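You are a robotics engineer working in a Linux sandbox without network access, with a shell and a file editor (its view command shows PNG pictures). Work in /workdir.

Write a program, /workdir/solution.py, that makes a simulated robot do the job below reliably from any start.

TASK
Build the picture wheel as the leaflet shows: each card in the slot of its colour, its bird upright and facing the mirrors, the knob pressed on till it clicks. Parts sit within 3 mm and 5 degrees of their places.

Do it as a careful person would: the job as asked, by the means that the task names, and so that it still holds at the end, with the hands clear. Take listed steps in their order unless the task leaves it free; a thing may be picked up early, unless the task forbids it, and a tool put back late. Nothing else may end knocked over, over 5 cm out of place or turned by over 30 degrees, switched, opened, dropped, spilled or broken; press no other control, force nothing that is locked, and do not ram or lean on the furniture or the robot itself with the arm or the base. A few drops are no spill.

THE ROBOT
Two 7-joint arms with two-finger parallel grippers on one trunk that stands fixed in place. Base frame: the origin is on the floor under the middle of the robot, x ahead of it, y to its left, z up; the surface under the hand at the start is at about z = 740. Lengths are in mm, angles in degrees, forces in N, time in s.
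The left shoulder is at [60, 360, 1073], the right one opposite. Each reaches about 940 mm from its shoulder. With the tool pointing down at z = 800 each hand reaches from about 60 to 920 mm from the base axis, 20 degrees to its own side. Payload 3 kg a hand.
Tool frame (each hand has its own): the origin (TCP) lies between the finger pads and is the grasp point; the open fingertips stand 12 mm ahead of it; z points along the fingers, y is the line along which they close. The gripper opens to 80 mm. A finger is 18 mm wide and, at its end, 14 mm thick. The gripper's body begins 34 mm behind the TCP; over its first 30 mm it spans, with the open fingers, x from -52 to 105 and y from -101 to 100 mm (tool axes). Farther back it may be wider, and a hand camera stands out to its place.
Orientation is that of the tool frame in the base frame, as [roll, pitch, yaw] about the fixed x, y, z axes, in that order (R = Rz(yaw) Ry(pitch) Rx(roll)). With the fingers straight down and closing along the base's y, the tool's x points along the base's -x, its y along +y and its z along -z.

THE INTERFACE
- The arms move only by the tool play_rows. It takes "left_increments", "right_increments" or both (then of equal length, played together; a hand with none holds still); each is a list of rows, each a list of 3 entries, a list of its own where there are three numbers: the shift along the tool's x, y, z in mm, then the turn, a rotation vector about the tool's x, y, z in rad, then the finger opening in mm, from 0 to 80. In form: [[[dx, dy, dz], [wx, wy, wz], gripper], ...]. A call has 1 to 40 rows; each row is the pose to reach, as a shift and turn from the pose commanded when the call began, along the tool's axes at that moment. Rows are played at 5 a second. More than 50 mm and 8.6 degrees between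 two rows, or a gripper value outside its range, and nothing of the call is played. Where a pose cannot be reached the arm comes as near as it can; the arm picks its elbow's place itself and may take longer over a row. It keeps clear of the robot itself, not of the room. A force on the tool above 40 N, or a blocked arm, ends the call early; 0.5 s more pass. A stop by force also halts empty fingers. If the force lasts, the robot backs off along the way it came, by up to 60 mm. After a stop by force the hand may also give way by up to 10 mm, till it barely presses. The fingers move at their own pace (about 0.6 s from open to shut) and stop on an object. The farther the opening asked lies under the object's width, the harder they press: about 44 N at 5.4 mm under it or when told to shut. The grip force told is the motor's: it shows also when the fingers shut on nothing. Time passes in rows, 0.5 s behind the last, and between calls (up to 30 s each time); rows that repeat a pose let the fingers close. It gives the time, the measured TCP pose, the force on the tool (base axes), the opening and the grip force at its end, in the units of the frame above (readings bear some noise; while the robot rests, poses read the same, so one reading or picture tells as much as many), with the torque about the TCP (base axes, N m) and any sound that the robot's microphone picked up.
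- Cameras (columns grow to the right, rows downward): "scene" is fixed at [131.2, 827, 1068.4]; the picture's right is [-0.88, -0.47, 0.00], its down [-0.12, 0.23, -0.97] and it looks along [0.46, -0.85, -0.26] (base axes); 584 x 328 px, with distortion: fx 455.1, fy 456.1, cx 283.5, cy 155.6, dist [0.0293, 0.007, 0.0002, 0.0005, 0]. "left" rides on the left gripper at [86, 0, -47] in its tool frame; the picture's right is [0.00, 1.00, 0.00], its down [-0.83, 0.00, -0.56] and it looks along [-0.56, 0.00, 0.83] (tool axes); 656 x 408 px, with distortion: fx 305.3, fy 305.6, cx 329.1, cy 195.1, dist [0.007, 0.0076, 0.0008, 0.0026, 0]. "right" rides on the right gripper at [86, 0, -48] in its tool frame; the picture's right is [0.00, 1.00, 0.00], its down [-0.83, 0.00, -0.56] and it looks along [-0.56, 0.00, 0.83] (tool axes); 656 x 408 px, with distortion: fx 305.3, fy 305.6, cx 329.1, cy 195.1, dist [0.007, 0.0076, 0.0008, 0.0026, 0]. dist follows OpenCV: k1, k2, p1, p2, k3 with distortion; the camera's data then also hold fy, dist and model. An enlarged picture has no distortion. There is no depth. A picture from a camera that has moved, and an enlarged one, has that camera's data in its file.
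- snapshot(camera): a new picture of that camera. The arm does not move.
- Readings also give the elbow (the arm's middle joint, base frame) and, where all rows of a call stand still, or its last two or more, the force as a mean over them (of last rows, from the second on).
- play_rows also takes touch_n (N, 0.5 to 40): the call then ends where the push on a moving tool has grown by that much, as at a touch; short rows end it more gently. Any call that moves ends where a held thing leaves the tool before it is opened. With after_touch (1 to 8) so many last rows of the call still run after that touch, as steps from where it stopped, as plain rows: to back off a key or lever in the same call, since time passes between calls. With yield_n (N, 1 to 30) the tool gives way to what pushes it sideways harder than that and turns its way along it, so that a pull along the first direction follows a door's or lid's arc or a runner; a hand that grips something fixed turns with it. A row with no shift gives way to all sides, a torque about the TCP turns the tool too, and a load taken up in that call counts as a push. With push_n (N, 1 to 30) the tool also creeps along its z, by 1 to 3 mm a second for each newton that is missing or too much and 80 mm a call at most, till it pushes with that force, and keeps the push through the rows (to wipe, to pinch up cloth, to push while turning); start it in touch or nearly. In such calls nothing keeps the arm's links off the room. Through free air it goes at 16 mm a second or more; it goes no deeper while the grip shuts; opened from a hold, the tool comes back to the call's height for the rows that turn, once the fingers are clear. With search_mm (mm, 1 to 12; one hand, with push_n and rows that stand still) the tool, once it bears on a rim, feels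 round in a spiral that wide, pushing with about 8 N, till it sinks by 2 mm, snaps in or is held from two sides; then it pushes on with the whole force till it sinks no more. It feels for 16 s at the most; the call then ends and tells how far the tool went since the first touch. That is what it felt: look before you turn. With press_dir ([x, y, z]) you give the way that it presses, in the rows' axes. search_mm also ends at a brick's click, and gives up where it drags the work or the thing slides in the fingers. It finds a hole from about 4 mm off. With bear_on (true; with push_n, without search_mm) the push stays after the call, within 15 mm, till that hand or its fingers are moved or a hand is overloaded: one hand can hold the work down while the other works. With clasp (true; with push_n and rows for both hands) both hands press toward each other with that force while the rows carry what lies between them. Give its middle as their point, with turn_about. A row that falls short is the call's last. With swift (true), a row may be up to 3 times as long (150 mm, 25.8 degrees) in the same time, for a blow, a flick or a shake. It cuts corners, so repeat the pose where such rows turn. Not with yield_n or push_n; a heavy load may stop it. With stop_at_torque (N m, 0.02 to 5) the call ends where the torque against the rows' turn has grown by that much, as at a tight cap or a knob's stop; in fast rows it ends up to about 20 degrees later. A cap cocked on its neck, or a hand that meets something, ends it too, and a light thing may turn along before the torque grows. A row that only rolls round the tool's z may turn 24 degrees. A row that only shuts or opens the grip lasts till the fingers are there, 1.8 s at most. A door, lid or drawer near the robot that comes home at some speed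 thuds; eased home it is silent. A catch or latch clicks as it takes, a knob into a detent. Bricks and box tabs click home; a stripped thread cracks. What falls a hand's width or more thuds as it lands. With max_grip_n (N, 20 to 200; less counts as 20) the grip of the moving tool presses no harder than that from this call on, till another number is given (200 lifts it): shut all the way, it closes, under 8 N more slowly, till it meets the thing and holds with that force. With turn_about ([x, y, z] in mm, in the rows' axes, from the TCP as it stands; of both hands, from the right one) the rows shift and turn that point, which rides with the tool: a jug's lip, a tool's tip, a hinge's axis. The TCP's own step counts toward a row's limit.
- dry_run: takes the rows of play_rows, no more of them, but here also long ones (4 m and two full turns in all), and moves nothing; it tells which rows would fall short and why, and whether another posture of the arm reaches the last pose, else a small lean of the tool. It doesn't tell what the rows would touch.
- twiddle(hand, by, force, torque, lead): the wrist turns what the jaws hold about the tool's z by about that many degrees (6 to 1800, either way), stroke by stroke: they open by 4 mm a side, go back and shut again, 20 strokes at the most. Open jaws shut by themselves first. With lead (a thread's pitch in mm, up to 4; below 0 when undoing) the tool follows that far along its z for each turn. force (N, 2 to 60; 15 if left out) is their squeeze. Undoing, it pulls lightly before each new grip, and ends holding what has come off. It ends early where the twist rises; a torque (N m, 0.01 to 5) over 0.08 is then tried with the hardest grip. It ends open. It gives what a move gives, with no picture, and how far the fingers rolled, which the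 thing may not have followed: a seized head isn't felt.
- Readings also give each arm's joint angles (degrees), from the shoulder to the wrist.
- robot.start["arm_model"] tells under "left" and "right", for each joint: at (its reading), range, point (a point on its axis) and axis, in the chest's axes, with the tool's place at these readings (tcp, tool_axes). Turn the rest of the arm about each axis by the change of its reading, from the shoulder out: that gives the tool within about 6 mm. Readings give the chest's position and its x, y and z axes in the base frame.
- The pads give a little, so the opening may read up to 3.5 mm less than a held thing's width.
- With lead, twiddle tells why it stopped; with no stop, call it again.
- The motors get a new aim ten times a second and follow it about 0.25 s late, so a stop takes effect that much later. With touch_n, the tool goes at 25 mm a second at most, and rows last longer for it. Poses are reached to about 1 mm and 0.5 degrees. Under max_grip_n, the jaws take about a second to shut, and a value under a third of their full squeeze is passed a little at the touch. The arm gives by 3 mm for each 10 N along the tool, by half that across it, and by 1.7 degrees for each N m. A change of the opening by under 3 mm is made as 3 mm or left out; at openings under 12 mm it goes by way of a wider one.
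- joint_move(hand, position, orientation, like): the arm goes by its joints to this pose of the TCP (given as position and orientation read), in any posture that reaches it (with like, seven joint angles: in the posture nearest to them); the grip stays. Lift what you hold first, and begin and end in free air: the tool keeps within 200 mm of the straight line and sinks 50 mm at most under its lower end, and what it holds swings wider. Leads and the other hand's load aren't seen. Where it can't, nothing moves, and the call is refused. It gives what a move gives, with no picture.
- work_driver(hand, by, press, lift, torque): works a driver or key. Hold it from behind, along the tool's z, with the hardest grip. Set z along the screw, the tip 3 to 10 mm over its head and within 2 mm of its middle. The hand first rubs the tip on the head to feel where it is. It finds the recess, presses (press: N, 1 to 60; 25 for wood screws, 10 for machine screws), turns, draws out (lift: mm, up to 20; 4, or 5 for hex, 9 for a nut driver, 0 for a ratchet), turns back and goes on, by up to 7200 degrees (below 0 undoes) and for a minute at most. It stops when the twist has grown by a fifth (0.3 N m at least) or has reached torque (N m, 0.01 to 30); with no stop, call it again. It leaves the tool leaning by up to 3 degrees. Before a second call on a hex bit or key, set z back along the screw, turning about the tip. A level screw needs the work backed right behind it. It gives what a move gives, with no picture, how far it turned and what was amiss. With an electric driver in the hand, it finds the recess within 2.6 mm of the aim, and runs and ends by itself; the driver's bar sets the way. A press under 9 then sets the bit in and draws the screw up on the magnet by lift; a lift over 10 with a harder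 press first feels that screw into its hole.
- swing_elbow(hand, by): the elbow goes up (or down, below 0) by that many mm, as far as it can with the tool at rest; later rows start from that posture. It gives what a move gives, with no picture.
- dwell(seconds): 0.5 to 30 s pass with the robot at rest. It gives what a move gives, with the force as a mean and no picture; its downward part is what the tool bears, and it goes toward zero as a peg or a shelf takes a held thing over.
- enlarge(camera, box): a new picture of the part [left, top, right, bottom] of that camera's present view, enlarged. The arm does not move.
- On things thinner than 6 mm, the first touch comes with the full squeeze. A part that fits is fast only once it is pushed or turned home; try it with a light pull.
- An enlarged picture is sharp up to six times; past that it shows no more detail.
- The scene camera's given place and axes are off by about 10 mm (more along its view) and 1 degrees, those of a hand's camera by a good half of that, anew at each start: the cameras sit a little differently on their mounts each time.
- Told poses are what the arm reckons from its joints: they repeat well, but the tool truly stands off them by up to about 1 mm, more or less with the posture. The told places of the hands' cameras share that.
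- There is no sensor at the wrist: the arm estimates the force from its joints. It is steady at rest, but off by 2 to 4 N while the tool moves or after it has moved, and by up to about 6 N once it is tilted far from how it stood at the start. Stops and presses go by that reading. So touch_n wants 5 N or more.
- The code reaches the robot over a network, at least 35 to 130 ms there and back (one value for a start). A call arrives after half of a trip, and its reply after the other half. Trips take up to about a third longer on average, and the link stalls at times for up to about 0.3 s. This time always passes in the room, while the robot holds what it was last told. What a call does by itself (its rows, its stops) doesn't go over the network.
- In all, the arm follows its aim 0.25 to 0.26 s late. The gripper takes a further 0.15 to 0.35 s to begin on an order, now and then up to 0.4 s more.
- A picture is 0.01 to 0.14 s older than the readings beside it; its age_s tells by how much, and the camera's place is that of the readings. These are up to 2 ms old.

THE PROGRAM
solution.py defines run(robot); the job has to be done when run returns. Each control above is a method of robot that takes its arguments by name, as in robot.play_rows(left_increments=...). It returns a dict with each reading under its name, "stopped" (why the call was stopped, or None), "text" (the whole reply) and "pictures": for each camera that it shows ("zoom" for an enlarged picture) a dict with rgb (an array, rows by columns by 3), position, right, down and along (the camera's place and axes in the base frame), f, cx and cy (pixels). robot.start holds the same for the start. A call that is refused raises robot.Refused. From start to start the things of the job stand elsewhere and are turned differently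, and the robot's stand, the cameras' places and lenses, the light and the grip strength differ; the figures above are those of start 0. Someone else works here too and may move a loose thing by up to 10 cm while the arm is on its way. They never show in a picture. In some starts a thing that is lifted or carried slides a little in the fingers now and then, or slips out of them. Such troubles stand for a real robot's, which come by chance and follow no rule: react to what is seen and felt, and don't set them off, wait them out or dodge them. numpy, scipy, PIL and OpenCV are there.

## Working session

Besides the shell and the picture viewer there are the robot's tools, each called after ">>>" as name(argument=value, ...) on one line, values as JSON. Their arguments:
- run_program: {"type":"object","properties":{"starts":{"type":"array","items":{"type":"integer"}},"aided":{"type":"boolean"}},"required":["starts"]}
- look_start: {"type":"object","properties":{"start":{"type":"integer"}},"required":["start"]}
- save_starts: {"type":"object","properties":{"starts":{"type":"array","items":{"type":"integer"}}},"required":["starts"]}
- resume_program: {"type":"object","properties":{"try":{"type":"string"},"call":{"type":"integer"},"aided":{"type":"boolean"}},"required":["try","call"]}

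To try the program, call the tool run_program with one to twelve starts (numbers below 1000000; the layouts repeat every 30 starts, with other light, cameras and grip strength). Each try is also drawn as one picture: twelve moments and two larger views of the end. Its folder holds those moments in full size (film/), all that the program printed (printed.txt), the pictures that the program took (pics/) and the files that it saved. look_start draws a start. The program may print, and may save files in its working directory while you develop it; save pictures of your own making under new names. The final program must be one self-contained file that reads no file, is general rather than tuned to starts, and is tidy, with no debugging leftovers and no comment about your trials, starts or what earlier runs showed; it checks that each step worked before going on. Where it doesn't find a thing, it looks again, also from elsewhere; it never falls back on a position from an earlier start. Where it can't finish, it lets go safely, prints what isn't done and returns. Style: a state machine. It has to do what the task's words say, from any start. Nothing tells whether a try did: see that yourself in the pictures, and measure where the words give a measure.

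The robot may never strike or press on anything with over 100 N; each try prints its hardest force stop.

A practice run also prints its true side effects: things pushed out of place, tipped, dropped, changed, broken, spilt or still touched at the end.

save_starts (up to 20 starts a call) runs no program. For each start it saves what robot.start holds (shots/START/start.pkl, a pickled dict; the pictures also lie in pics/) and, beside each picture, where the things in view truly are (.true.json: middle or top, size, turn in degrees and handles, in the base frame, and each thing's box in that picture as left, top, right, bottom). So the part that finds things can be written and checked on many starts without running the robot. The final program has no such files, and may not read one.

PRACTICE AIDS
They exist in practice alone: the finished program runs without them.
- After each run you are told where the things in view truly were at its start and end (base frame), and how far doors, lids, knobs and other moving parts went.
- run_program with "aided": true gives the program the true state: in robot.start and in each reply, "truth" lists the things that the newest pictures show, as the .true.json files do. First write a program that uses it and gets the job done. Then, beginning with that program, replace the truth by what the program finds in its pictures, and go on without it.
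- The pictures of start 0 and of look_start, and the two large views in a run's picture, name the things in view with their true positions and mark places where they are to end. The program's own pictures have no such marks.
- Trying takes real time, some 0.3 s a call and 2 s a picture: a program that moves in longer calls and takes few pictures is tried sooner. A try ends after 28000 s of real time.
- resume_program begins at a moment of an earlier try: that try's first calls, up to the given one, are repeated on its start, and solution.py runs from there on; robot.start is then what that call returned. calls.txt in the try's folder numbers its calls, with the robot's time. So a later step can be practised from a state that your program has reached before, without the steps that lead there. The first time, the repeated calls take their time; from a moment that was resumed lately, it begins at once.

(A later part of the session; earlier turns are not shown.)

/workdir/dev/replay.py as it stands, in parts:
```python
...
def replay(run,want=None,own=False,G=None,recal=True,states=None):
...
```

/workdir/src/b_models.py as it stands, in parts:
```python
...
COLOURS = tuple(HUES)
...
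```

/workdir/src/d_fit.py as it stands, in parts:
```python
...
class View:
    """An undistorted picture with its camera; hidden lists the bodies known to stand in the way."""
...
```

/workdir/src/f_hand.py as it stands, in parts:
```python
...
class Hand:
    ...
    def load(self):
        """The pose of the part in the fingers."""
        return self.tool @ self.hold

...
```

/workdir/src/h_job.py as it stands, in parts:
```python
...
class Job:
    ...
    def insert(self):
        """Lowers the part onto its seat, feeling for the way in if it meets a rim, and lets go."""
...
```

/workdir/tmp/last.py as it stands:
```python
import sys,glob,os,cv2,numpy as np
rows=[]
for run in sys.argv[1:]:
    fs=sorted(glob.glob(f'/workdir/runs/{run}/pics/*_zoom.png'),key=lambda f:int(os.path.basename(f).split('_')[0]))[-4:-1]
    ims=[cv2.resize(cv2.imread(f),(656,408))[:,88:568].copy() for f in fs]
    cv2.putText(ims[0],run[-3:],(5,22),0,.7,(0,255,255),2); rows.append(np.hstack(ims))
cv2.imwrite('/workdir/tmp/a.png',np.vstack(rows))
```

View /workdir/tmp/a.png

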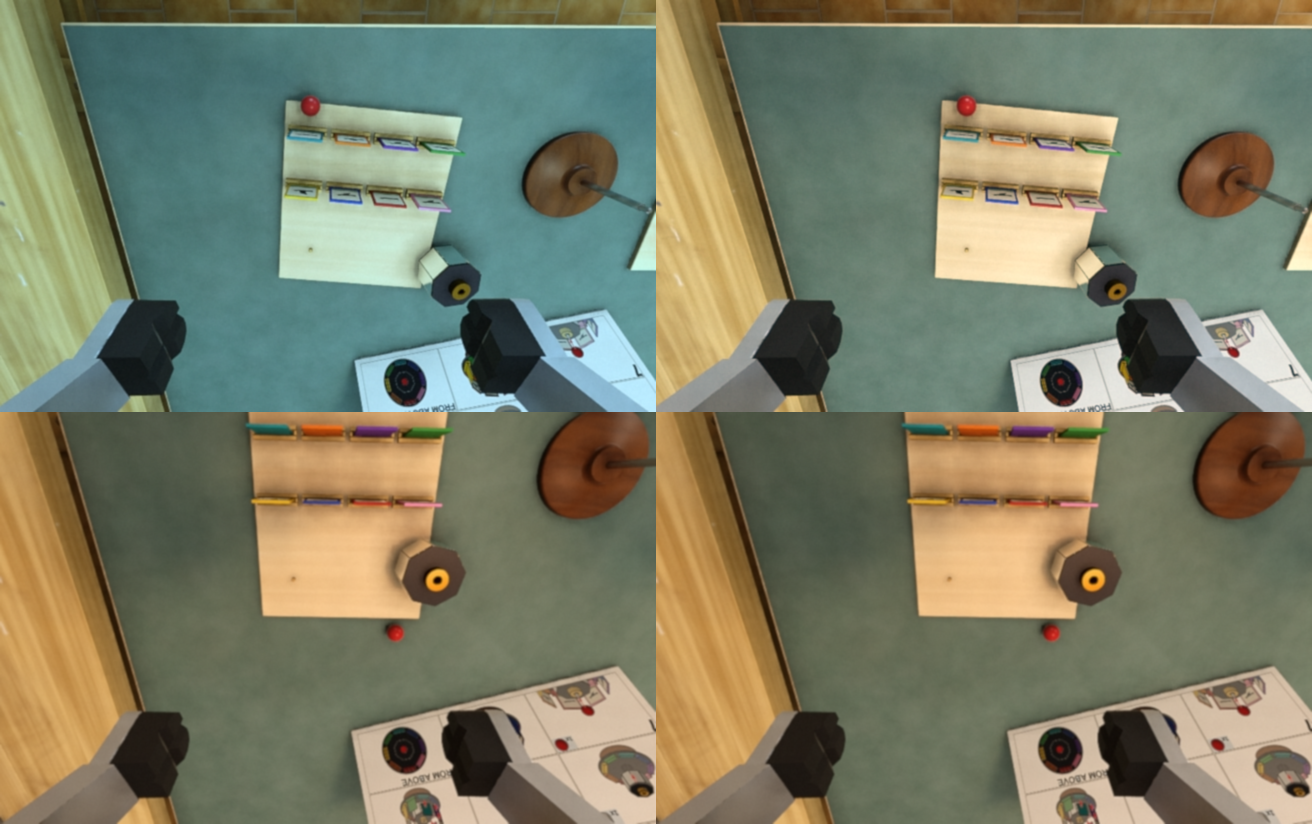

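```bash
cd /workdir && python - <<'EOF'
import sys,pickle; sys.path.insert(0,'dev'); import replay
G=replay.load(None)
d=pickle.load(open('tmp/set/025_start10_purple_311.pkl','rb')); print(d['scene']['built'],d['truth'],d['scene']['at']['foot'][:3,3])
EOF
cp -r src /tmp/src_new && cp src_bak12/g_scene.py src/g_scene.py && python dev/tset.py 025_start10_purple | tail -3; cp /tmp/src_new/g_scene.py src/g_scene.py; rm -r /tmp/src_new; grep -c "for other in COLOURS" src/g_scene.py
```

```text
['bearing', 'platter', 'drum', 'red', 'orange', 'yellow', 'green', 'teal', 'blue'] {'name': 'purple bird card', 'centre': [609.0, -177.0, 774.0], 'size': [40.0, 3.0, 52.0], 'yaw': -92.0, 'tilt': 0, 'foot_top_z': [748.0, 800.0]} [662.1   4.5 739.8]
2 q [0.  0.  0.1 0.1 0.2 0.5] lean err [2] cpu 0.49 rms [0.7 0.8 0.3]
025_start10_purple_311 [-0.8 -1.1 -0.4] 0.0/0 q 0.00
1
```

```bash
cd /workdir && python dev/tset.py 025_start10_purple_311 draw | cut -c1-400; ls -t tmp/*.png | head -2
```

```text
('025_start10_purple_311', array([-0.8, -1.1, -0.4]), 0.02083829717295867, 0, np.float64(0.0), 1.010578239)
[(np.float64(0.83), 0.0), (np.float64(0.83), 0.0), (np.float64(0.83), 0.3), (np.float64(0.83), 0.0), (np.float64(0.13), 89.4), (np.float64(0.27), 42.0), (np.float64(0.04), 55.4), (np.float64(0.03), 90.0), (np.float64(0.05), 89.9), (np.float64(0.08), 50.4), (np.float64(0.24), 54.0), (np.float64(0.27), 89.7)]
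tmp/a.png
tmp/b.png
```

View /workdir/tmp/a.png

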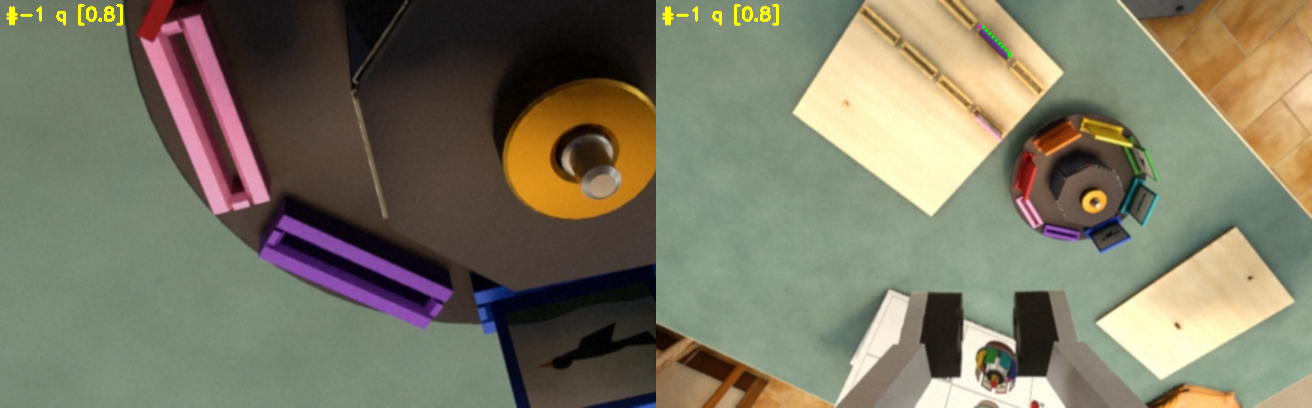

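```bash
cd /workdir && python dev/build.py final && awk 'length>120' solution.py; python -m pyflakes solution.py 2>&1 | head; cp solution.py tmp/final_063.py; python tmp/last.py 062_start258 062_start259 062_start261 062_start263 062_start267
```

```text
2097 lines
python3.13: No module named pyflakes
```

>>> run_program(starts=[260])

```text
start 260: the program ran to its end; ended at 659 s after 389 calls; force stops 0; side effects: none; picture: runs/063_start260/film.png
truly, at the start (base frame, mm): walnut wheel foot middle [610.0, 85.0, 799.0], turned 4.0 degrees; brass bearing middle [501.0, 319.0, 753.0], turned 12.0 degrees; slotted platter middle [665.0, 320.0, 762.0], turned -45.0 degrees; mirror drum middle [752.0, -67.0, 776.0], turned 93.0 degrees; red bird card middle [630.0, -165.0, 774.0], turned -95.0 degrees; orange bird card middle [556.0, -212.0, 774.0], turned -95.0 degrees; yellow bird card middle [620.0, -273.0, 774.0], turned -95.0 degrees; green bird card middle [565.0, -105.0, 774.0], turned -95.0 degrees; teal bird card middle [551.0, -266.0, 774.0], turned -95.0 degrees; blue bird card middle [625.0, -219.0, 774.0], turned -95.0 degrees; purple bird card middle [560.0, -159.0, 774.0], turned -95.0 degrees; pink bird card middle [635.0, -111.0, 774.0], turned -95.0 degrees; ball knob middle [519.0, -261.0, 759.0], turned 149.0 degrees; platter board middle [630.0, 320.0, 750.0], turned -90.0 degrees; bird card board middle [653.0, -194.0, 748.0], turned -95.0 degrees
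truly, at the end (base frame, mm): walnut wheel foot middle [611.0, 85.0, 799.0], turned 4.0 degrees; brass bearing middle [611.0, 85.0, 775.0], turned 60.0 degrees; slotted platter middle [611.0, 85.0, 794.0], turned -154.0 degrees; mirror drum middle [611.0, 85.0, 817.0], turned -111.0 degrees; red bird card middle [642.0, 22.0, 812.0], turned -154.0 degrees; orange bird card middle [588.0, 18.0, 812.0], turned 161.0 degrees; yellow bird card middle [548.0, 54.0, 812.0], turned 116.0 degrees; green bird card middle [544.0, 107.0, 812.0], turned 71.0 degrees; teal bird card middle [580.0, 148.0, 812.0], turned 26.0 degrees; blue bird card middle [634.0, 151.0, 812.0], turned -19.0 degrees; purple bird card middle [674.0, 115.0, 812.0], turned -64.0 degrees; pink bird card middle [677.0, 62.0, 812.0], turned -109.0 degrees; ball knob middle [611.0, 85.0, 861.0], turned 156.0 degrees; platter board middle [630.0, 320.0, 750.0], turned -90.0 degrees
bearing: it does not sit right
The picture wheel is built.
```

View /workdir/tmp/a.png

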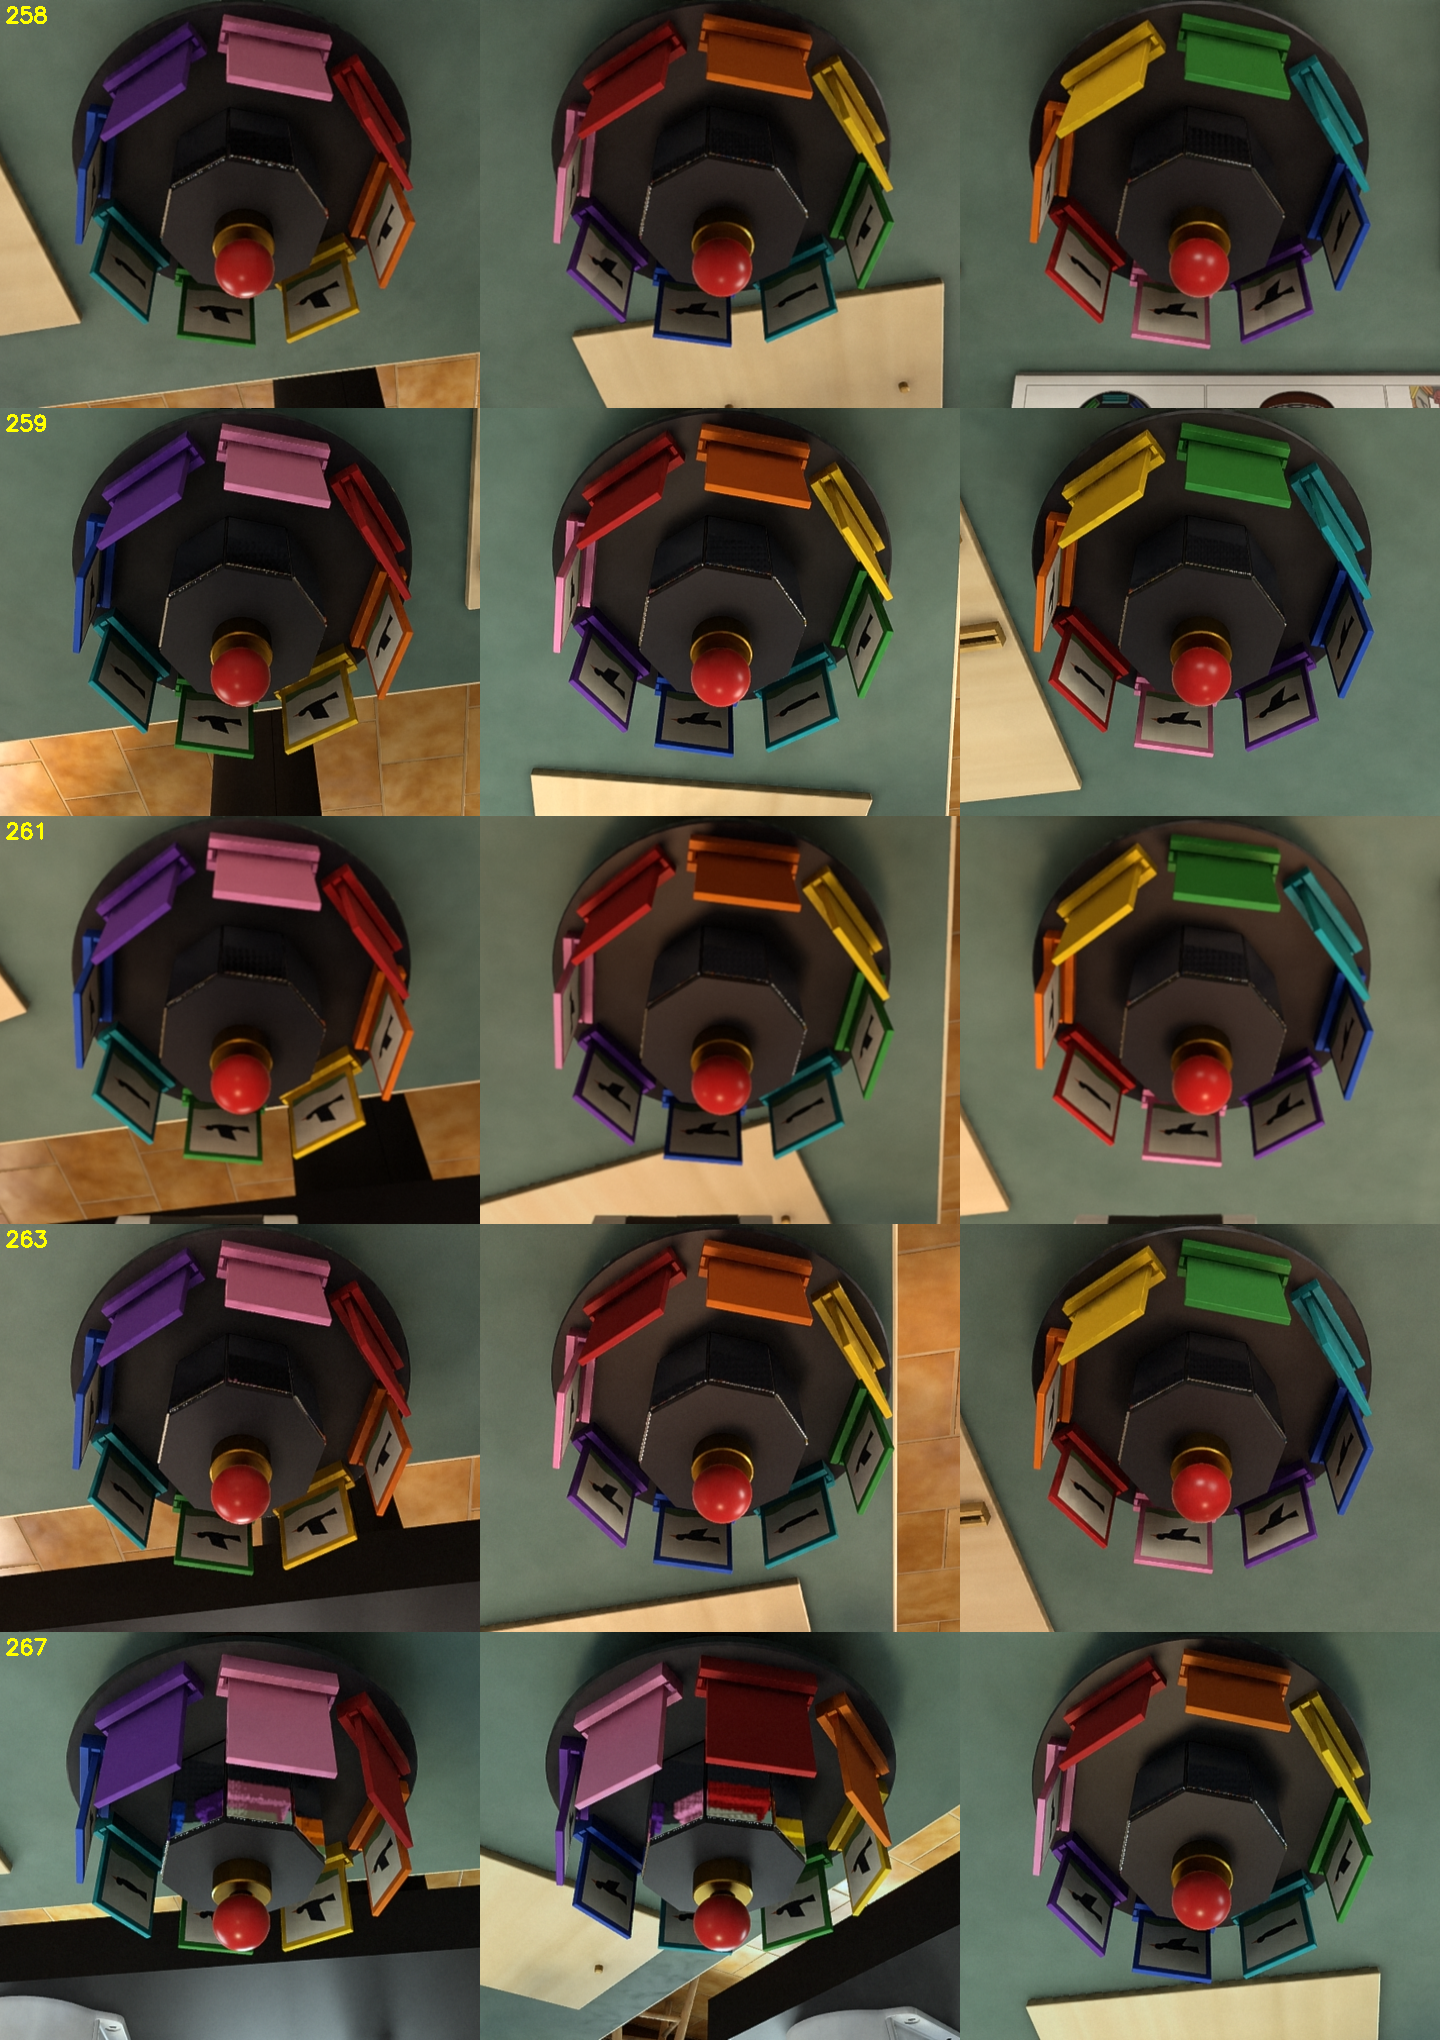

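>>> run_program(starts=[270,271,272,273,274,275,276,277,278,279,280,281])

```text
start 270: the program ran to its end; ended at 782 s after 463 calls; force stops 0; side effects: none; picture: runs/064_start270/film.png
truly, at the start (base frame, mm): walnut wheel foot middle [531.0, 58.0, 799.0], turned 46.0 degrees; brass bearing middle [464.0, 347.0, 753.0], turned -64.0 degrees; slotted platter middle [625.0, 348.0, 762.0], turned -46.0 degrees; mirror drum middle [623.0, -138.0, 779.0], turned -11.0 degrees; red bird card middle [551.0, -157.0, 774.0], turned -84.0 degrees; orange bird card middle [486.0, -218.0, 774.0], turned -84.0 degrees; yellow bird card middle [561.0, -265.0, 774.0], turned -84.0 degrees; green bird card middle [476.0, -110.0, 774.0], turned -84.0 degrees; teal bird card middle [492.0, -272.0, 774.0], turned -84.0 degrees; blue bird card middle [556.0, -211.0, 774.0], turned -84.0 degrees; purple bird card middle [481.0, -164.0, 774.0], turned -84.0 degrees; pink bird card middle [545.0, -103.0, 774.0], turned -84.0 degrees; ball knob middle [389.0, -161.0, 751.0], turned 48.0 degrees; bird card board middle [578.0, -181.0, 748.0], turned -84.0 degrees; platter board middle [590.0, 348.0, 750.0], turned -91.0 degrees; picture wheel leaflet middle [920.0, 41.0, 873.0], turned -91.0 degrees
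truly, at the end (base frame, mm): walnut wheel foot middle [531.0, 58.0, 799.0], turned 46.0 degrees; brass bearing middle [531.0, 58.0, 775.0], turned -18.0 degrees; slotted platter middle [531.0, 58.0, 794.0], turned -156.0 degrees; mirror drum middle [531.0, 58.0, 817.0], turned 113.0 degrees; red bird card middle [560.0, -6.0, 812.0], turned -156.0 degrees; orange bird card middle [507.0, -8.0, 812.0], turned 159.0 degrees; yellow bird card middle [468.0, 29.0, 812.0], turned 114.0 degrees; green bird card middle [466.0, 82.0, 812.0], turned 69.0 degrees; teal bird card middle [502.0, 122.0, 812.0], turned 24.0 degrees; blue bird card middle [556.0, 123.0, 812.0], turned -21.0 degrees; purple bird card middle [595.0, 86.0, 812.0], turned -66.0 degrees; pink bird card middle [597.0, 33.0, 812.0], turned -110.0 degrees; ball knob middle [531.0, 58.0, 861.0], turned 18.0 degrees; platter board middle [590.0, 348.0, 750.0], turned -91.0 degrees; bird card board middle [578.0, -182.0, 748.0], turned -84.0 degrees
drum: the drum is not where it was
The picture wheel is built.

start 271: the program ran to its end; ended at 730 s after 456 calls; force stops 0; side effects: none; picture: runs/064_start271/film.png
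truly, at the start (base frame, mm): walnut wheel foot middle [632.0, 30.0, 799.0], turned 137.0 degrees; brass bearing middle [506.0, 381.0, 753.0], turned 83.0 degrees; slotted platter middle [644.0, 289.0, 762.0], turned -55.0 degrees; mirror drum middle [698.0, -277.0, 779.0], turned 170.0 degrees; red bird card middle [578.0, -249.0, 774.0], turned -98.0 degrees; orange bird card middle [501.0, -293.0, 774.0], turned -98.0 degrees; yellow bird card middle [563.0, -356.0, 774.0], turned -98.0 degrees; green bird card middle [516.0, -186.0, 774.0], turned -98.0 degrees; teal bird card middle [493.0, -346.0, 774.0], turned -98.0 degrees; blue bird card middle [570.0, -303.0, 774.0], turned -98.0 degrees; purple bird card middle [508.0, -239.0, 774.0], turned -98.0 degrees; pink bird card middle [585.0, -196.0, 774.0], turned -98.0 degrees; ball knob middle [633.0, -333.0, 759.0], turned -125.0 degrees; bird card board middle [599.0, -279.0, 748.0], turned -98.0 degrees; platter board middle [610.0, 294.0, 750.0], turned -100.0 degrees
truly, at the end (base frame, mm): walnut wheel foot middle [632.0, 30.0, 799.0], turned 137.0 degrees; brass bearing middle [632.0, 30.0, 775.0], turned 171.0 degrees; slotted platter middle [632.0, 30.0, 794.0], turned -156.0 degrees; mirror drum middle [632.0, 30.0, 817.0], turned 23.0 degrees; red bird card middle [661.0, -34.0, 812.0], turned -155.0 degrees; orange bird card middle [607.0, -36.0, 812.0], turned 159.0 degrees; yellow bird card middle [568.0, 1.0, 812.0], turned 114.0 degrees; green bird card middle [566.0, 54.0, 812.0], turned 69.0 degrees; teal bird card middle [603.0, 94.0, 812.0], turned 24.0 degrees; blue bird card middle [657.0, 95.0, 812.0], turned -21.0 degrees; purple bird card middle [695.0, 59.0, 812.0], turned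 -66.0 degrees; pink bird card middle [698.0, 5.0, 812.0], turned -111.0 degrees; ball knob middle [632.0, 30.0, 861.0], turned -175.0 degrees; platter board middle [610.0, 294.0, 750.0], turned -100.0 degrees; bird card board middle [599.0, -279.0, 748.0], turned -98.0 degrees
The picture wheel is built.

start 272: the program ran to its end; ended at 787 s after 460 calls; force stops 0; side effects: none; picture: runs/064_start272/film.png
truly, at the start (base frame, mm): walnut wheel foot middle [454.0, 73.0, 799.0], turned 107.0 degrees; brass bearing middle [451.0, 318.0, 753.0], turned -44.0 degrees; slotted platter middle [615.0, 326.0, 762.0], turned -47.0 degrees; mirror drum middle [694.0, -70.0, 775.0], turned -140.0 degrees; red bird card middle [567.0, -186.0, 774.0], turned -91.0 degrees; orange bird card middle [496.0, -239.0, 774.0], turned -91.0 degrees; yellow bird card middle [565.0, -294.0, 774.0], turned -91.0 degrees; green bird card middle [497.0, -131.0, 774.0], turned -91.0 degrees; teal bird card middle [495.0, -293.0, 774.0], turned -91.0 degrees; blue bird card middle [566.0, -240.0, 774.0], turned -91.0 degrees; purple bird card middle [497.0, -185.0, 774.0], turned -91.0 degrees; pink bird card middle [567.0, -132.0, 774.0], turned -91.0 degrees; ball knob middle [717.0, -301.0, 759.0], turned -5.0 degrees; picture wheel leaflet middle [893.0, 18.0, 873.0], turned -86.0 degrees; platter board middle [580.0, 327.0, 750.0], turned -92.0 degrees; bird card board middle [591.0, -213.0, 748.0], turned -91.0 degrees
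truly, at the end (base frame, mm): walnut wheel foot middle [454.0, 73.0, 799.0], turned 107.0 degrees; slotted platter middle [454.0, 73.0, 794.0], turned -157.0 degrees; mirror drum middle [454.0, 73.0, 817.0], turned -113.0 degrees; red bird card middle [482.0, 9.0, 812.0], turned -156.0 degrees; orange bird card middle [429.0, 8.0, 812.0], turned 158.0 degrees; yellow bird card middle [390.0, 45.0, 812.0], turned 113.0 degrees; green bird card middle [389.0, 99.0, 812.0], turned 68.0 degrees; teal bird card middle [426.0, 138.0, 812.0], turned 24.0 degrees; blue bird card middle [479.0, 139.0, 812.0], turned -21.0 degrees; purple bird card middle [518.0, 102.0, 812.0], turned -67.0 degrees; pink bird card middle [519.0, 48.0, 812.0], turned -112.0 degrees; ball knob middle [454.0, 73.0, 861.0], turned -77.0 degrees; platter board middle [580.0, 327.0, 750.0], turned -92.0 degrees; bird card board middle [591.0, -213.0, 748.0], turned -91.0 degrees
drum: the drum slipped out of the fingers
The picture wheel is built.

start 273: the program ran to its end; ended at 722 s after 446 calls; force stops 0; side effects: none; picture: runs/064_start273/film.png
truly, at the start (base frame, mm): walnut wheel foot middle [485.0, 90.0, 799.0], turned -63.0 degrees; brass bearing middle [485.0, 319.0, 753.0], turned -91.0 degrees; slotted platter middle [620.0, 316.0, 762.0], turned -46.0 degrees; mirror drum middle [651.0, -201.0, 779.0], turned -151.0 degrees; red bird card middle [562.0, -189.0, 774.0], turned -89.0 degrees; orange bird card middle [493.0, -245.0, 774.0], turned -89.0 degrees; yellow bird card middle [564.0, -297.0, 774.0], turned -89.0 degrees; green bird card middle [491.0, -137.0, 774.0], turned -89.0 degrees; teal bird card middle [494.0, -299.0,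 774.0], turned -89.0 degrees; blue bird card middle [563.0, -243.0, 774.0], turned -89.0 degrees; purple bird card middle [492.0, -191.0, 774.0], turned -89.0 degrees; pink bird card middle [561.0, -135.0, 774.0], turned -89.0 degrees; ball knob middle [705.0, -382.0, 751.0], turned -104.0 degrees; bird card board middle [587.0, -216.0, 748.0], turned -89.0 degrees; platter board middle [585.0, 317.0, 750.0], turned -91.0 degrees
truly, at the end (base frame, mm): walnut wheel foot middle [485.0, 90.0, 799.0], turned -62.0 degrees; brass bearing middle [485.0, 90.0, 775.0], turned -53.0 degrees; slotted platter middle [485.0, 90.0, 794.0], turned -157.0 degrees; mirror drum middle [484.0, 90.0, 817.0], turned -23.0 degrees; red bird card middle [512.0, 26.0, 812.0], turned -157.0 degrees; orange bird card middle [458.0, 25.0, 812.0], turned 158.0 degrees; yellow bird card middle [420.0, 62.0, 812.0], turned 113.0 degrees; green bird card middle [420.0, 116.0, 812.0], turned 68.0 degrees; teal bird card middle [458.0, 154.0, 812.0], turned 23.0 degrees; blue bird card middle [511.0, 155.0, 812.0], turned -21.0 degrees; purple bird card middle [549.0, 118.0, 812.0], turned -67.0 degrees; pink bird card middle [549.0, 64.0, 812.0], turned -112.0 degrees; ball knob middle [485.0, 90.0, 861.0], turned -141.0 degrees; platter board middle [586.0, 317.0, 750.0], turned -91.0 degrees; bird card board middle [589.0, -215.0, 748.0], turned -89.0 degrees
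drum: the drum slipped out of the fingers
orange: the orange slipped out of the fingers
The picture wheel is built.

start 274: the program ran to its end; ended at 726 s after 441 calls; force stops 0; side effects: none; picture: runs/064_start274/film.png
truly, at the start (base frame, mm): walnut wheel foot middle [372.0, -8.0, 799.0], turned 78.0 degrees; brass bearing middle [386.0, 336.0, 753.0], turned -100.0 degrees; slotted platter middle [519.0, 312.0, 762.0], turned -55.0 degrees; mirror drum middle [549.0, -187.0, 779.0], turned -42.0 degrees; red bird card middle [455.0, -183.0, 774.0], turned -90.0 degrees; orange bird card middle [385.0, -237.0, 774.0], turned -90.0 degrees; yellow bird card middle [455.0, -291.0, 774.0], turned -90.0 degrees; green bird card middle [385.0, -129.0, 774.0], turned -90.0 degrees; teal bird card middle [385.0, -291.0, 774.0], turned -90.0 degrees; blue bird card middle [455.0, -237.0, 774.0], turned -90.0 degrees; purple bird card middle [385.0, -183.0, 774.0], turned -90.0 degrees; pink bird card middle [455.0, -129.0, 774.0], turned -90.0 degrees; ball knob middle [640.0, -293.0, 751.0], turned -91.0 degrees; bird card board middle [480.0, -210.0, 748.0], turned -90.0 degrees; picture wheel leaflet middle [830.0, 159.0, 873.0], turned -100.0 degrees; platter board middle [485.0, 318.0, 750.0], turned -100.0 degrees
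truly, at the end (base frame, mm): walnut wheel foot middle [371.0, -8.0, 799.0], turned 79.0 degrees; slotted platter middle [371.0, -8.0, 794.0], turned -156.0 degrees; mirror drum middle [371.0, -8.0, 817.0], turned 158.0 degrees; red bird card middle [400.0, -72.0, 812.0], turned -155.0 degrees; orange bird card middle [347.0, -74.0, 812.0], turned 159.0 degrees; yellow bird card middle [308.0, -38.0, 812.0], turned 114.0 degrees; green bird card middle [305.0, 16.0, 812.0], turned 69.0 degrees; teal bird card middle [342.0, 55.0, 812.0], turned 24.0 degrees; blue bird card middle [396.0, 57.0, 812.0], turned -20.0 degrees; purple bird card middle [435.0, 21.0, 812.0], turned -66.0 degrees; pink bird card middle [437.0, -33.0, 812.0], turned -111.0 degrees; ball knob middle [371.0, -8.0, 861.0], turned -12.0 degrees; platter board middle [485.0, 318.0, 750.0], turned -100.0 degrees; bird card board middle [480.0, -210.0, 748.0], turned -90.0 degrees
The picture wheel is built.

start 275: the program ran to its end; ended at 660 s after 421 calls; force stops 0; side effects: none; picture: runs/064_start275/film.png
truly, at the start (base frame, mm): walnut wheel foot middle [518.0, 30.0, 799.0], turned -124.0 degrees; brass bearing middle [419.0, 358.0, 753.0], turned -105.0 degrees; slotted platter middle [549.0, 323.0, 762.0], turned -60.0 degrees; mirror drum middle [551.0, -103.0, 779.0], turned 1.0 degrees; red bird card middle [495.0, -177.0, 774.0], turned -89.0 degrees; orange bird card middle [426.0, -233.0, 774.0], turned -89.0 degrees; yellow bird card middle [497.0, -285.0, 774.0], turned -89.0 degrees; green bird card middle [424.0, -125.0, 774.0], turned -89.0 degrees; teal bird card middle [427.0, -287.0, 774.0], turned -89.0 degrees; blue bird card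 middle [496.0, -231.0, 774.0], turned -89.0 degrees; purple bird card middle [425.0, -179.0, 774.0], turned -89.0 degrees; pink bird card middle [494.0, -123.0, 774.0], turned -89.0 degrees; ball knob middle [584.0, -326.0, 751.0], turned 90.0 degrees; picture wheel leaflet middle [901.0, 42.0, 873.0], turned -78.0 degrees; bird card board middle [520.0, -204.0, 748.0], turned -89.0 degrees; platter board middle [516.0, 332.0, 750.0], turned -105.0 degrees
truly, at the end (base frame, mm): walnut wheel foot middle [518.0, 30.0, 799.0], turned -124.0 degrees; slotted platter middle [518.0, 30.0, 794.0], turned -156.0 degrees; mirror drum middle [518.0, 30.0, 817.0], turned 68.0 degrees; red bird card middle [547.0, -34.0, 812.0], turned -156.0 degrees; orange bird card middle [494.0, -35.0, 812.0], turned 159.0 degrees; yellow bird card middle [454.0, 1.0, 812.0], turned 114.0 degrees; green bird card middle [453.0, 55.0, 812.0], turned 69.0 degrees; teal bird card middle [490.0, 94.0, 812.0], turned 25.0 degrees; blue bird card middle [543.0, 96.0, 812.0], turned -21.0 degrees; purple bird card middle [582.0, 59.0, 812.0], turned -66.0 degrees; pink bird card middle [584.0, 6.0, 812.0], turned -111.0 degrees; ball knob middle [518.0, 30.0, 861.0], turned -10.0 degrees; platter board middle [516.0, 332.0, 750.0], turned -105.0 degrees; bird card board middle [521.0, -204.0, 748.0], turned -89.0 degrees
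The picture wheel is built.

start 276: the program ran to its end; ended at 671 s after 419 calls; force stops 0; side effects: none; picture: runs/064_start276/film.png
truly, at the start (base frame, mm): walnut wheel foot middle [604.0, -21.0, 799.0], turned 2.0 degrees; brass bearing middle [459.0, 214.0, 753.0], turned -120.0 degrees; slotted platter middle [623.0, 212.0, 762.0], turned -43.0 degrees; mirror drum middle [680.0, -288.0, 779.0], turned 18.0 degrees; red bird card middle [543.0, -260.0, 774.0], turned -82.0 degrees; orange bird card middle [481.0, -323.0, 774.0], turned -82.0 degrees; yellow bird card middle [558.0, -367.0, 774.0], turned -82.0 degrees; green bird card middle [467.0, -216.0, 774.0], turned -82.0 degrees; teal bird card middle [489.0, -376.0, 774.0], turned -82.0 degrees; blue bird card middle [551.0, -314.0, 774.0], turned -82.0 degrees; purple bird card middle [474.0, -269.0, 774.0], turned -82.0 degrees; pink bird card middle [536.0, -207.0, 774.0], turned -82.0 degrees; ball knob middle [701.0, -375.0, 759.0], turned 30.0 degrees; bird card board middle [572.0, -283.0, 748.0], turned -82.0 degrees; platter board middle [588.0, 211.0, 750.0], turned -88.0 degrees; picture wheel leaflet middle [932.0, -19.0, 873.0], turned -85.0 degrees
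truly, at the end (base frame, mm): walnut wheel foot middle [604.0, -21.0, 799.0], turned 2.0 degrees; slotted platter middle [604.0, -21.0, 794.0], turned -155.0 degrees; mirror drum middle [604.0, -21.0, 817.0], turned -156.0 degrees; red bird card middle [634.0, -84.0, 812.0], turned -155.0 degrees; orange bird card middle [580.0, -87.0, 812.0], turned 160.0 degrees; yellow bird card middle [541.0, -51.0, 812.0], turned 115.0 degrees; green bird card middle [539.0, 3.0, 812.0], turned 70.0 degrees; teal bird card middle [575.0, 43.0, 812.0], turned 25.0 degrees; blue bird card middle [629.0, 45.0, 812.0], turned -20.0 degrees; purple bird card middle [668.0, 8.0, 812.0], turned -65.0 degrees; pink bird card middle [670.0, -45.0, 812.0], turned -111.0 degrees; ball knob middle [604.0, -21.0, 861.0], turned -36.0 degrees; bird card board middle [572.0, -283.0, 748.0], turned -82.0 degrees; platter board middle [588.0, 211.0, 750.0], turned -88.0 degrees
The picture wheel is built.

start 277: the program ran to its end; ended at 660 s after 416 calls; force stops 0; side effects: none; picture: runs/064_start277/film.png
truly, at the start (base frame, mm): walnut wheel foot middle [428.0, 14.0, 799.0], turned -47.0 degrees; brass bearing middle [429.0, 329.0, 753.0], turned 18.0 degrees; slotted platter middle [586.0, 312.0, 762.0], turned -39.0 degrees; mirror drum middle [655.0, -59.0, 771.0], turned -84.0 degrees; red bird card middle [505.0, -183.0, 774.0], turned -90.0 degrees; orange bird card middle [435.0, -237.0, 774.0], turned -90.0 degrees; yellow bird card middle [505.0, -291.0, 774.0], turned -90.0 degrees; green bird card middle [435.0, -129.0, 774.0], turned -90.0 degrees; teal bird card middle [435.0, -291.0, 774.0], turned -90.0 degrees; blue bird card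 middle [505.0, -237.0, 774.0], turned -90.0 degrees; purple bird card middle [435.0, -183.0, 774.0], turned -90.0 degrees; pink bird card middle [505.0, -129.0, 774.0], turned -90.0 degrees; ball knob middle [671.0, -320.0, 751.0], turned 73.0 degrees; platter board middle [551.0, 308.0, 750.0], turned -84.0 degrees; picture wheel leaflet middle [856.0, 5.0, 873.0], turned -96.0 degrees; bird card board middle [530.0, -210.0, 748.0], turned -90.0 degrees
truly, at the end (base frame, mm): walnut wheel foot middle [428.0, 14.0, 799.0], turned -47.0 degrees; brass bearing middle [428.0, 14.0, 775.0], turned 103.0 degrees; slotted platter middle [428.0, 14.0, 794.0], turned -155.0 degrees; mirror drum middle [428.0, 14.0, 817.0], turned 69.0 degrees; red bird card middle [458.0, -49.0, 812.0], turned -155.0 degrees; orange bird card middle [405.0, -52.0, 812.0], turned 160.0 degrees; yellow bird card middle [365.0, -16.0, 812.0], turned 115.0 degrees; green bird card middle [362.0, 38.0, 812.0], turned 70.0 degrees; teal bird card middle [399.0, 78.0, 812.0], turned 26.0 degrees; blue bird card middle [452.0, 80.0, 812.0], turned -20.0 degrees; purple bird card middle [492.0, 44.0, 812.0], turned -65.0 degrees; pink bird card middle [494.0, -9.0, 812.0], turned -110.0 degrees; ball knob middle [428.0, 14.0, 861.0], turned 58.0 degrees; platter board middle [551.0, 308.0, 750.0], turned -84.0 degrees; bird card board middle [530.0, -210.0, 748.0], turned -90.0 degrees
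bearing: it does not sit right
The picture wheel is built.

start 278: the program ran to its end; ended at 680 s after 435 calls; force stops 0; side effects: none; picture: runs/064_start278/film.png
truly, at the start (base frame, mm): walnut wheel foot middle [631.0, 74.0, 799.0], turned -63.0 degrees; brass bearing middle [535.0, 428.0, 753.0], turned 176.0 degrees; slotted platter middle [679.0, 315.0, 762.0], turned -52.0 degrees; mirror drum middle [736.0, -70.0, 775.0], turned 81.0 degrees; red bird card middle [605.0, -183.0, 774.0], turned -90.0 degrees; orange bird card middle [535.0, -237.0, 774.0], turned -90.0 degrees; yellow bird card middle [605.0, -291.0, 774.0], turned -90.0 degrees; green bird card middle [535.0, -129.0, 774.0], turned -90.0 degrees; teal bird card middle [535.0, -291.0, 774.0], turned -90.0 degrees; blue bird card middle [605.0, -237.0, 774.0], turned -90.0 degrees; purple bird card middle [535.0, -183.0, 774.0], turned -90.0 degrees; pink bird card middle [605.0, -129.0, 774.0], turned -90.0 degrees; ball knob middle [466.0, -206.0, 751.0], turned -78.0 degrees; bird card board middle [630.0, -210.0, 748.0], turned -90.0 degrees
truly, at the end (base frame, mm): walnut wheel foot middle [631.0, 74.0, 799.0], turned -63.0 degrees; brass bearing middle [631.0, 74.0, 775.0], turned -138.0 degrees; slotted platter middle [631.0, 73.0, 794.0], turned -156.0 degrees; mirror drum middle [631.0, 73.0, 817.0], turned -112.0 degrees; red bird card middle [660.0, 10.0, 812.0], turned -155.0 degrees; orange bird card middle [607.0, 8.0, 812.0], turned 160.0 degrees; yellow bird card middle [567.0, 45.0, 812.0], turned 114.0 degrees; green bird card middle [566.0, 98.0, 812.0], turned 69.0 degrees; teal bird card middle [602.0, 137.0, 812.0],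 turned 24.0 degrees; blue bird card middle [656.0, 139.0, 812.0], turned -21.0 degrees; purple bird card middle [695.0, 103.0, 812.0], turned -66.0 degrees; pink bird card middle [697.0, 48.0, 812.0], turned -111.0 degrees; ball knob middle [631.0, 74.0, 861.0], turned -178.0 degrees; platter board middle [644.0, 320.0, 750.0], turned -98.0 degrees; bird card board middle [630.0, -210.0, 748.0], turned -90.0 degrees
bearing: the bearing slipped out of the fingers
bearing: the bearing is not in its place on the wheel
The picture wheel is built.

start 279: the program ran to its end; ended at 755 s after 455 calls; force stops 0; side effects: none; picture: runs/064_start279/film.png
truly, at the start (base frame, mm): walnut wheel foot middle [372.0, 26.0, 799.0], turned 91.0 degrees; brass bearing middle [361.0, 343.0, 753.0], turned -44.0 degrees; slotted platter middle [531.0, 315.0, 762.0], turned -32.0 degrees; mirror drum middle [606.0, -91.0, 777.0], turned -154.0 degrees; red bird card middle [464.0, -187.0, 774.0], turned -90.0 degrees; orange bird card middle [394.0, -241.0, 774.0], turned -90.0 degrees; yellow bird card middle [464.0, -295.0, 774.0], turned -90.0 degrees; green bird card middle [394.0, -133.0, 774.0], turned -90.0 degrees; teal bird card middle [394.0, -295.0, 774.0], turned -90.0 degrees; blue bird card middle [464.0, -241.0, 774.0], turned -90.0 degrees; purple bird card middle [394.0, -187.0, 774.0], turned -90.0 degrees; pink bird card middle [464.0, -133.0, 774.0], turned -90.0 degrees; ball knob middle [615.0, -260.0, 759.0], turned -121.0 degrees; bird card board middle [489.0, -214.0, 748.0], turned -90.0 degrees; platter board middle [497.0, 307.0, 750.0], turned -77.0 degrees; picture wheel leaflet middle [852.0, -7.0, 873.0], turned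 -87.0 degrees
truly, at the end (base frame, mm): walnut wheel foot middle [372.0, 26.0, 799.0], turned 91.0 degrees; slotted platter middle [372.0, 26.0, 794.0], turned -155.0 degrees; mirror drum middle [372.0, 26.0, 817.0], turned -22.0 degrees; red bird card middle [401.0, -37.0, 812.0], turned -155.0 degrees; orange bird card middle [348.0, -39.0, 812.0], turned 160.0 degrees; yellow bird card middle [309.0, -3.0, 812.0], turned 115.0 degrees; green bird card middle [306.0, 50.0, 812.0], turned 69.0 degrees; teal bird card middle [343.0, 90.0, 812.0], turned 25.0 degrees; blue bird card middle [397.0, 92.0, 812.0], turned -20.0 degrees; purple bird card middle [436.0, 55.0, 812.0], turned -65.0 degrees; pink bird card middle [438.0, 2.0, 812.0], turned -111.0 degrees; ball knob middle [372.0, 26.0, 861.0], turned 164.0 degrees; platter board middle [497.0, 307.0, 750.0], turned -77.0 degrees; bird card board middle [489.0, -214.0, 748.0], turned -90.0 degrees
bearing: it does not sit right
The picture wheel is built.

start 280: the program ran to its end; ended at 661 s after 411 calls; force stops 0; side effects: none; picture: runs/064_start280/film.png
truly, at the start (base frame, mm): walnut wheel foot middle [662.0, 4.0, 799.0], turned 25.0 degrees; brass bearing middle [596.0, 436.0, 753.0], turned 95.0 degrees; slotted platter middle [738.0, 339.0, 762.0], turned -50.0 degrees; mirror drum middle [809.0, -223.0, 779.0], turned -142.0 degrees; red bird card middle [680.0, -180.0, 774.0], turned -92.0 degrees; orange bird card middle [608.0, -231.0, 774.0], turned -92.0 degrees; yellow bird card middle [677.0, -288.0, 774.0], turned -92.0 degrees; green bird card middle [612.0, -123.0, 774.0], turned -92.0 degrees; teal bird card middle [607.0, -285.0, 774.0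], turned -92.0 degrees; blue bird card middle [678.0, -234.0, 774.0], turned -92.0 degrees; purple bird card middle [610.0, -177.0, 774.0], turned -92.0 degrees; pink bird card middle [682.0, -126.0, 774.0], turned -92.0 degrees; ball knob middle [557.0, -292.0, 751.0], turned -32.0 degrees; bird card board middle [704.0, -208.0, 748.0], turned -92.0 degrees; platter board middle [703.0, 342.0, 750.0], turned -95.0 degrees
truly, at the end (base frame, mm): walnut wheel foot middle [612.0, 71.0, 799.0], turned 27.0 degrees; brass bearing middle [611.0, 71.0, 775.0], turned 105.0 degrees; slotted platter middle [611.0, 71.0, 794.0], turned -155.0 degrees; mirror drum middle [611.0, 71.0, 817.0], turned 24.0 degrees; red bird card middle [641.0, 8.0, 812.0], turned -155.0 degrees; orange bird card middle [588.0, 5.0, 812.0], turned 160.0 degrees; yellow bird card middle [548.0, 41.0, 812.0], turned 115.0 degrees; green bird card middle [546.0, 95.0, 812.0], turned 69.0 degrees; teal bird card middle [582.0, 134.0, 812.0], turned 25.0 degrees; blue bird card middle [635.0, 137.0, 812.0], turned -20.0 degrees; purple bird card middle [675.0, 100.0, 812.0], turned -65.0 degrees; pink bird card middle [677.0, 47.0, 812.0], turned -110.0 degrees; ball knob middle [612.0, 71.0, 861.0], turned -52.0 degrees; platter board middle [703.0, 342.0, 750.0], turned -95.0 degrees
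foot: the right camera could not be calibrated
The picture wheel is built.

start 281: the program ran to its end; ended at 646 s after 400 calls; force stops 0; side effects: none; picture: runs/064_start281/film.png
truly, at the start (base frame, mm): walnut wheel foot middle [501.0, 96.0, 799.0], turned -97.0 degrees; brass bearing middle [458.0, 369.0, 753.0], turned 31.0 degrees; slotted platter middle [625.0, 334.0, 762.0], turned -42.0 degrees; mirror drum middle [693.0, -132.0, 779.0], turned 45.0 degrees; red bird card middle [556.0, -198.0, 774.0], turned -94.0 degrees; orange bird card middle [482.0, -246.0, 774.0], turned -94.0 degrees; yellow bird card middle [548.0, -306.0, 774.0], turned -94.0 degrees; green bird card middle [490.0, -139.0, 774.0], turned -94.0 degrees; teal bird card middle [478.0, -300.0, 774.0], turned -94.0 degrees; blue bird card middle [552.0, -252.0, 774.0], turned -94.0 degrees; purple bird card middle [486.0, -193.0, 774.0], turned -94.0 degrees; pink bird card middle [560.0, -144.0, 774.0], turned -94.0 degrees; ball knob middle [623.0, -277.0, 759.0], turned -113.0 degrees; picture wheel leaflet middle [920.0, 53.0, 873.0], turned -82.0 degrees; platter board middle [590.0, 332.0, 750.0], turned -87.0 degrees; bird card board middle [579.0, -227.0, 748.0], turned -94.0 degrees
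truly, at the end (base frame, mm): walnut wheel foot middle [501.0, 96.0, 799.0], turned -97.0 degrees; slotted platter middle [501.0, 96.0, 794.0], turned -156.0 degrees; mirror drum middle [501.0, 96.0, 817.0], turned -157.0 degrees; red bird card middle [530.0, 32.0, 812.0], turned -156.0 degrees; orange bird card middle [477.0, 31.0, 812.0], turned 159.0 degrees; yellow bird card middle [437.0, 68.0, 812.0], turned 114.0 degrees; green bird card middle [435.0, 121.0, 812.0], turned 69.0 degrees; teal bird card middle [473.0, 160.0, 812.0], turned 24.0 degrees; blue bird card middle [526.0, 162.0, 812.0], turned -21.0 degrees; purple bird card middle [565.0, 125.0, 812.0], turned -66.0 degrees; pink bird card middle [566.0, 72.0, 812.0], turned -111.0 degrees; ball knob middle [501.0, 96.0, 861.0], turned 146.0 degrees; platter board middle [590.0, 332.0, 750.0], turned -87.0 degrees; bird card board middle [577.0, -227.0, 748.0], turned -95.0 degrees
The picture wheel is built.
```

```bash
cd /workdir
python - <<'EOF'
import glob,os,cv2,numpy as np
def pics(run): return sorted(glob.glob(f'runs/{run}/pics/*_zoom.png'),key=lambda f:int(os.path.basename(f).split('_')[0]))
rows=[]
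for n in range(270,282):
    ims=[cv2.resize(cv2.imread(f),(656,408))[150:380,128:528].copy() for f in pics(f'064_start{n}')[-4:-1]]
    ims=[np.clip(255*(im/255.)**0.7,0,255).astype(np.uint8) for im in ims]
    cv2.putText(ims[0],str(n),(5,22),0,.7,(0,255,255),2); rows.append(np.hstack(ims))
cv2.imwrite('tmp/a.png',np.vstack(rows[:6])); cv2.imwrite('tmp/b.png',np.vstack(rows[6:]))
ims=[cv2.resize(cv2.imread(f),(394,245)) for f in pics('064_start280')[:12]]
for i,im in enumerate(ims): cv2.putText(im,str(i),(5,22),0,.7,(0,255,255),2)
cv2.imwrite('tmp/c.png',np.vstack([np.hstack(ims[k:k+4]) for k in (0,4,8)]))
import json
for f in pics('064_start280')[:12]: print(os.path.basename(f), json.load(open(f[:-4]+'.json'))['position'])
EOF
head -24 runs/064_start280/calls.txt | tr '\n' ';'
```

```text
002_zoom.png [473.5, 240.1, 1147.6]
004_zoom.png [474.2, -240.7, 1147.1]
008_zoom.png [553.6, 113.0, 1011.9]
011_zoom.png [571.9, 5.0, 1043.3]
013_zoom.png [515.4, -168.2, 952.2]
019_zoom.png [662.8, -311.2, 898.7]
021_zoom.png [752.7, -82.7, 1014.3]
024_zoom.png [727.1, 18.2, 1049.9]
026_zoom.png [474.4, 239.9, 1147.7]
030_zoom.png [475.8, -240.4, 1149.3]
034_zoom.png [501.3, 178.7, 1012.5]
036_zoom.png [521.4, 69.9, 1045.2]
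1 2.2 s play_rows;2 2.3 s enlarge;3 4.6 s play_rows;4 4.7 s enlarge;5 7.6 s play_rows;6 10.8 s play_rows;7 10.9 s enlarge;8 13.5 s play_rows;9 13.6 s enlarge;10 17.0 s play_rows;11 17.1 s enlarge;12 18.5 s play_rows;13 20.3 s joint_move;14 23.7 s play_rows;15 23.8 s enlarge;16 27.2 s play_rows;17 27.3 s enlarge;18 30.3 s play_rows;19 30.4 s enlarge;20 33.4 s play_rows;21 33.5 s enlarge;22 38.3 s play_rows;23 40.3 s play_rows;24 40.4 s enlarge;
```

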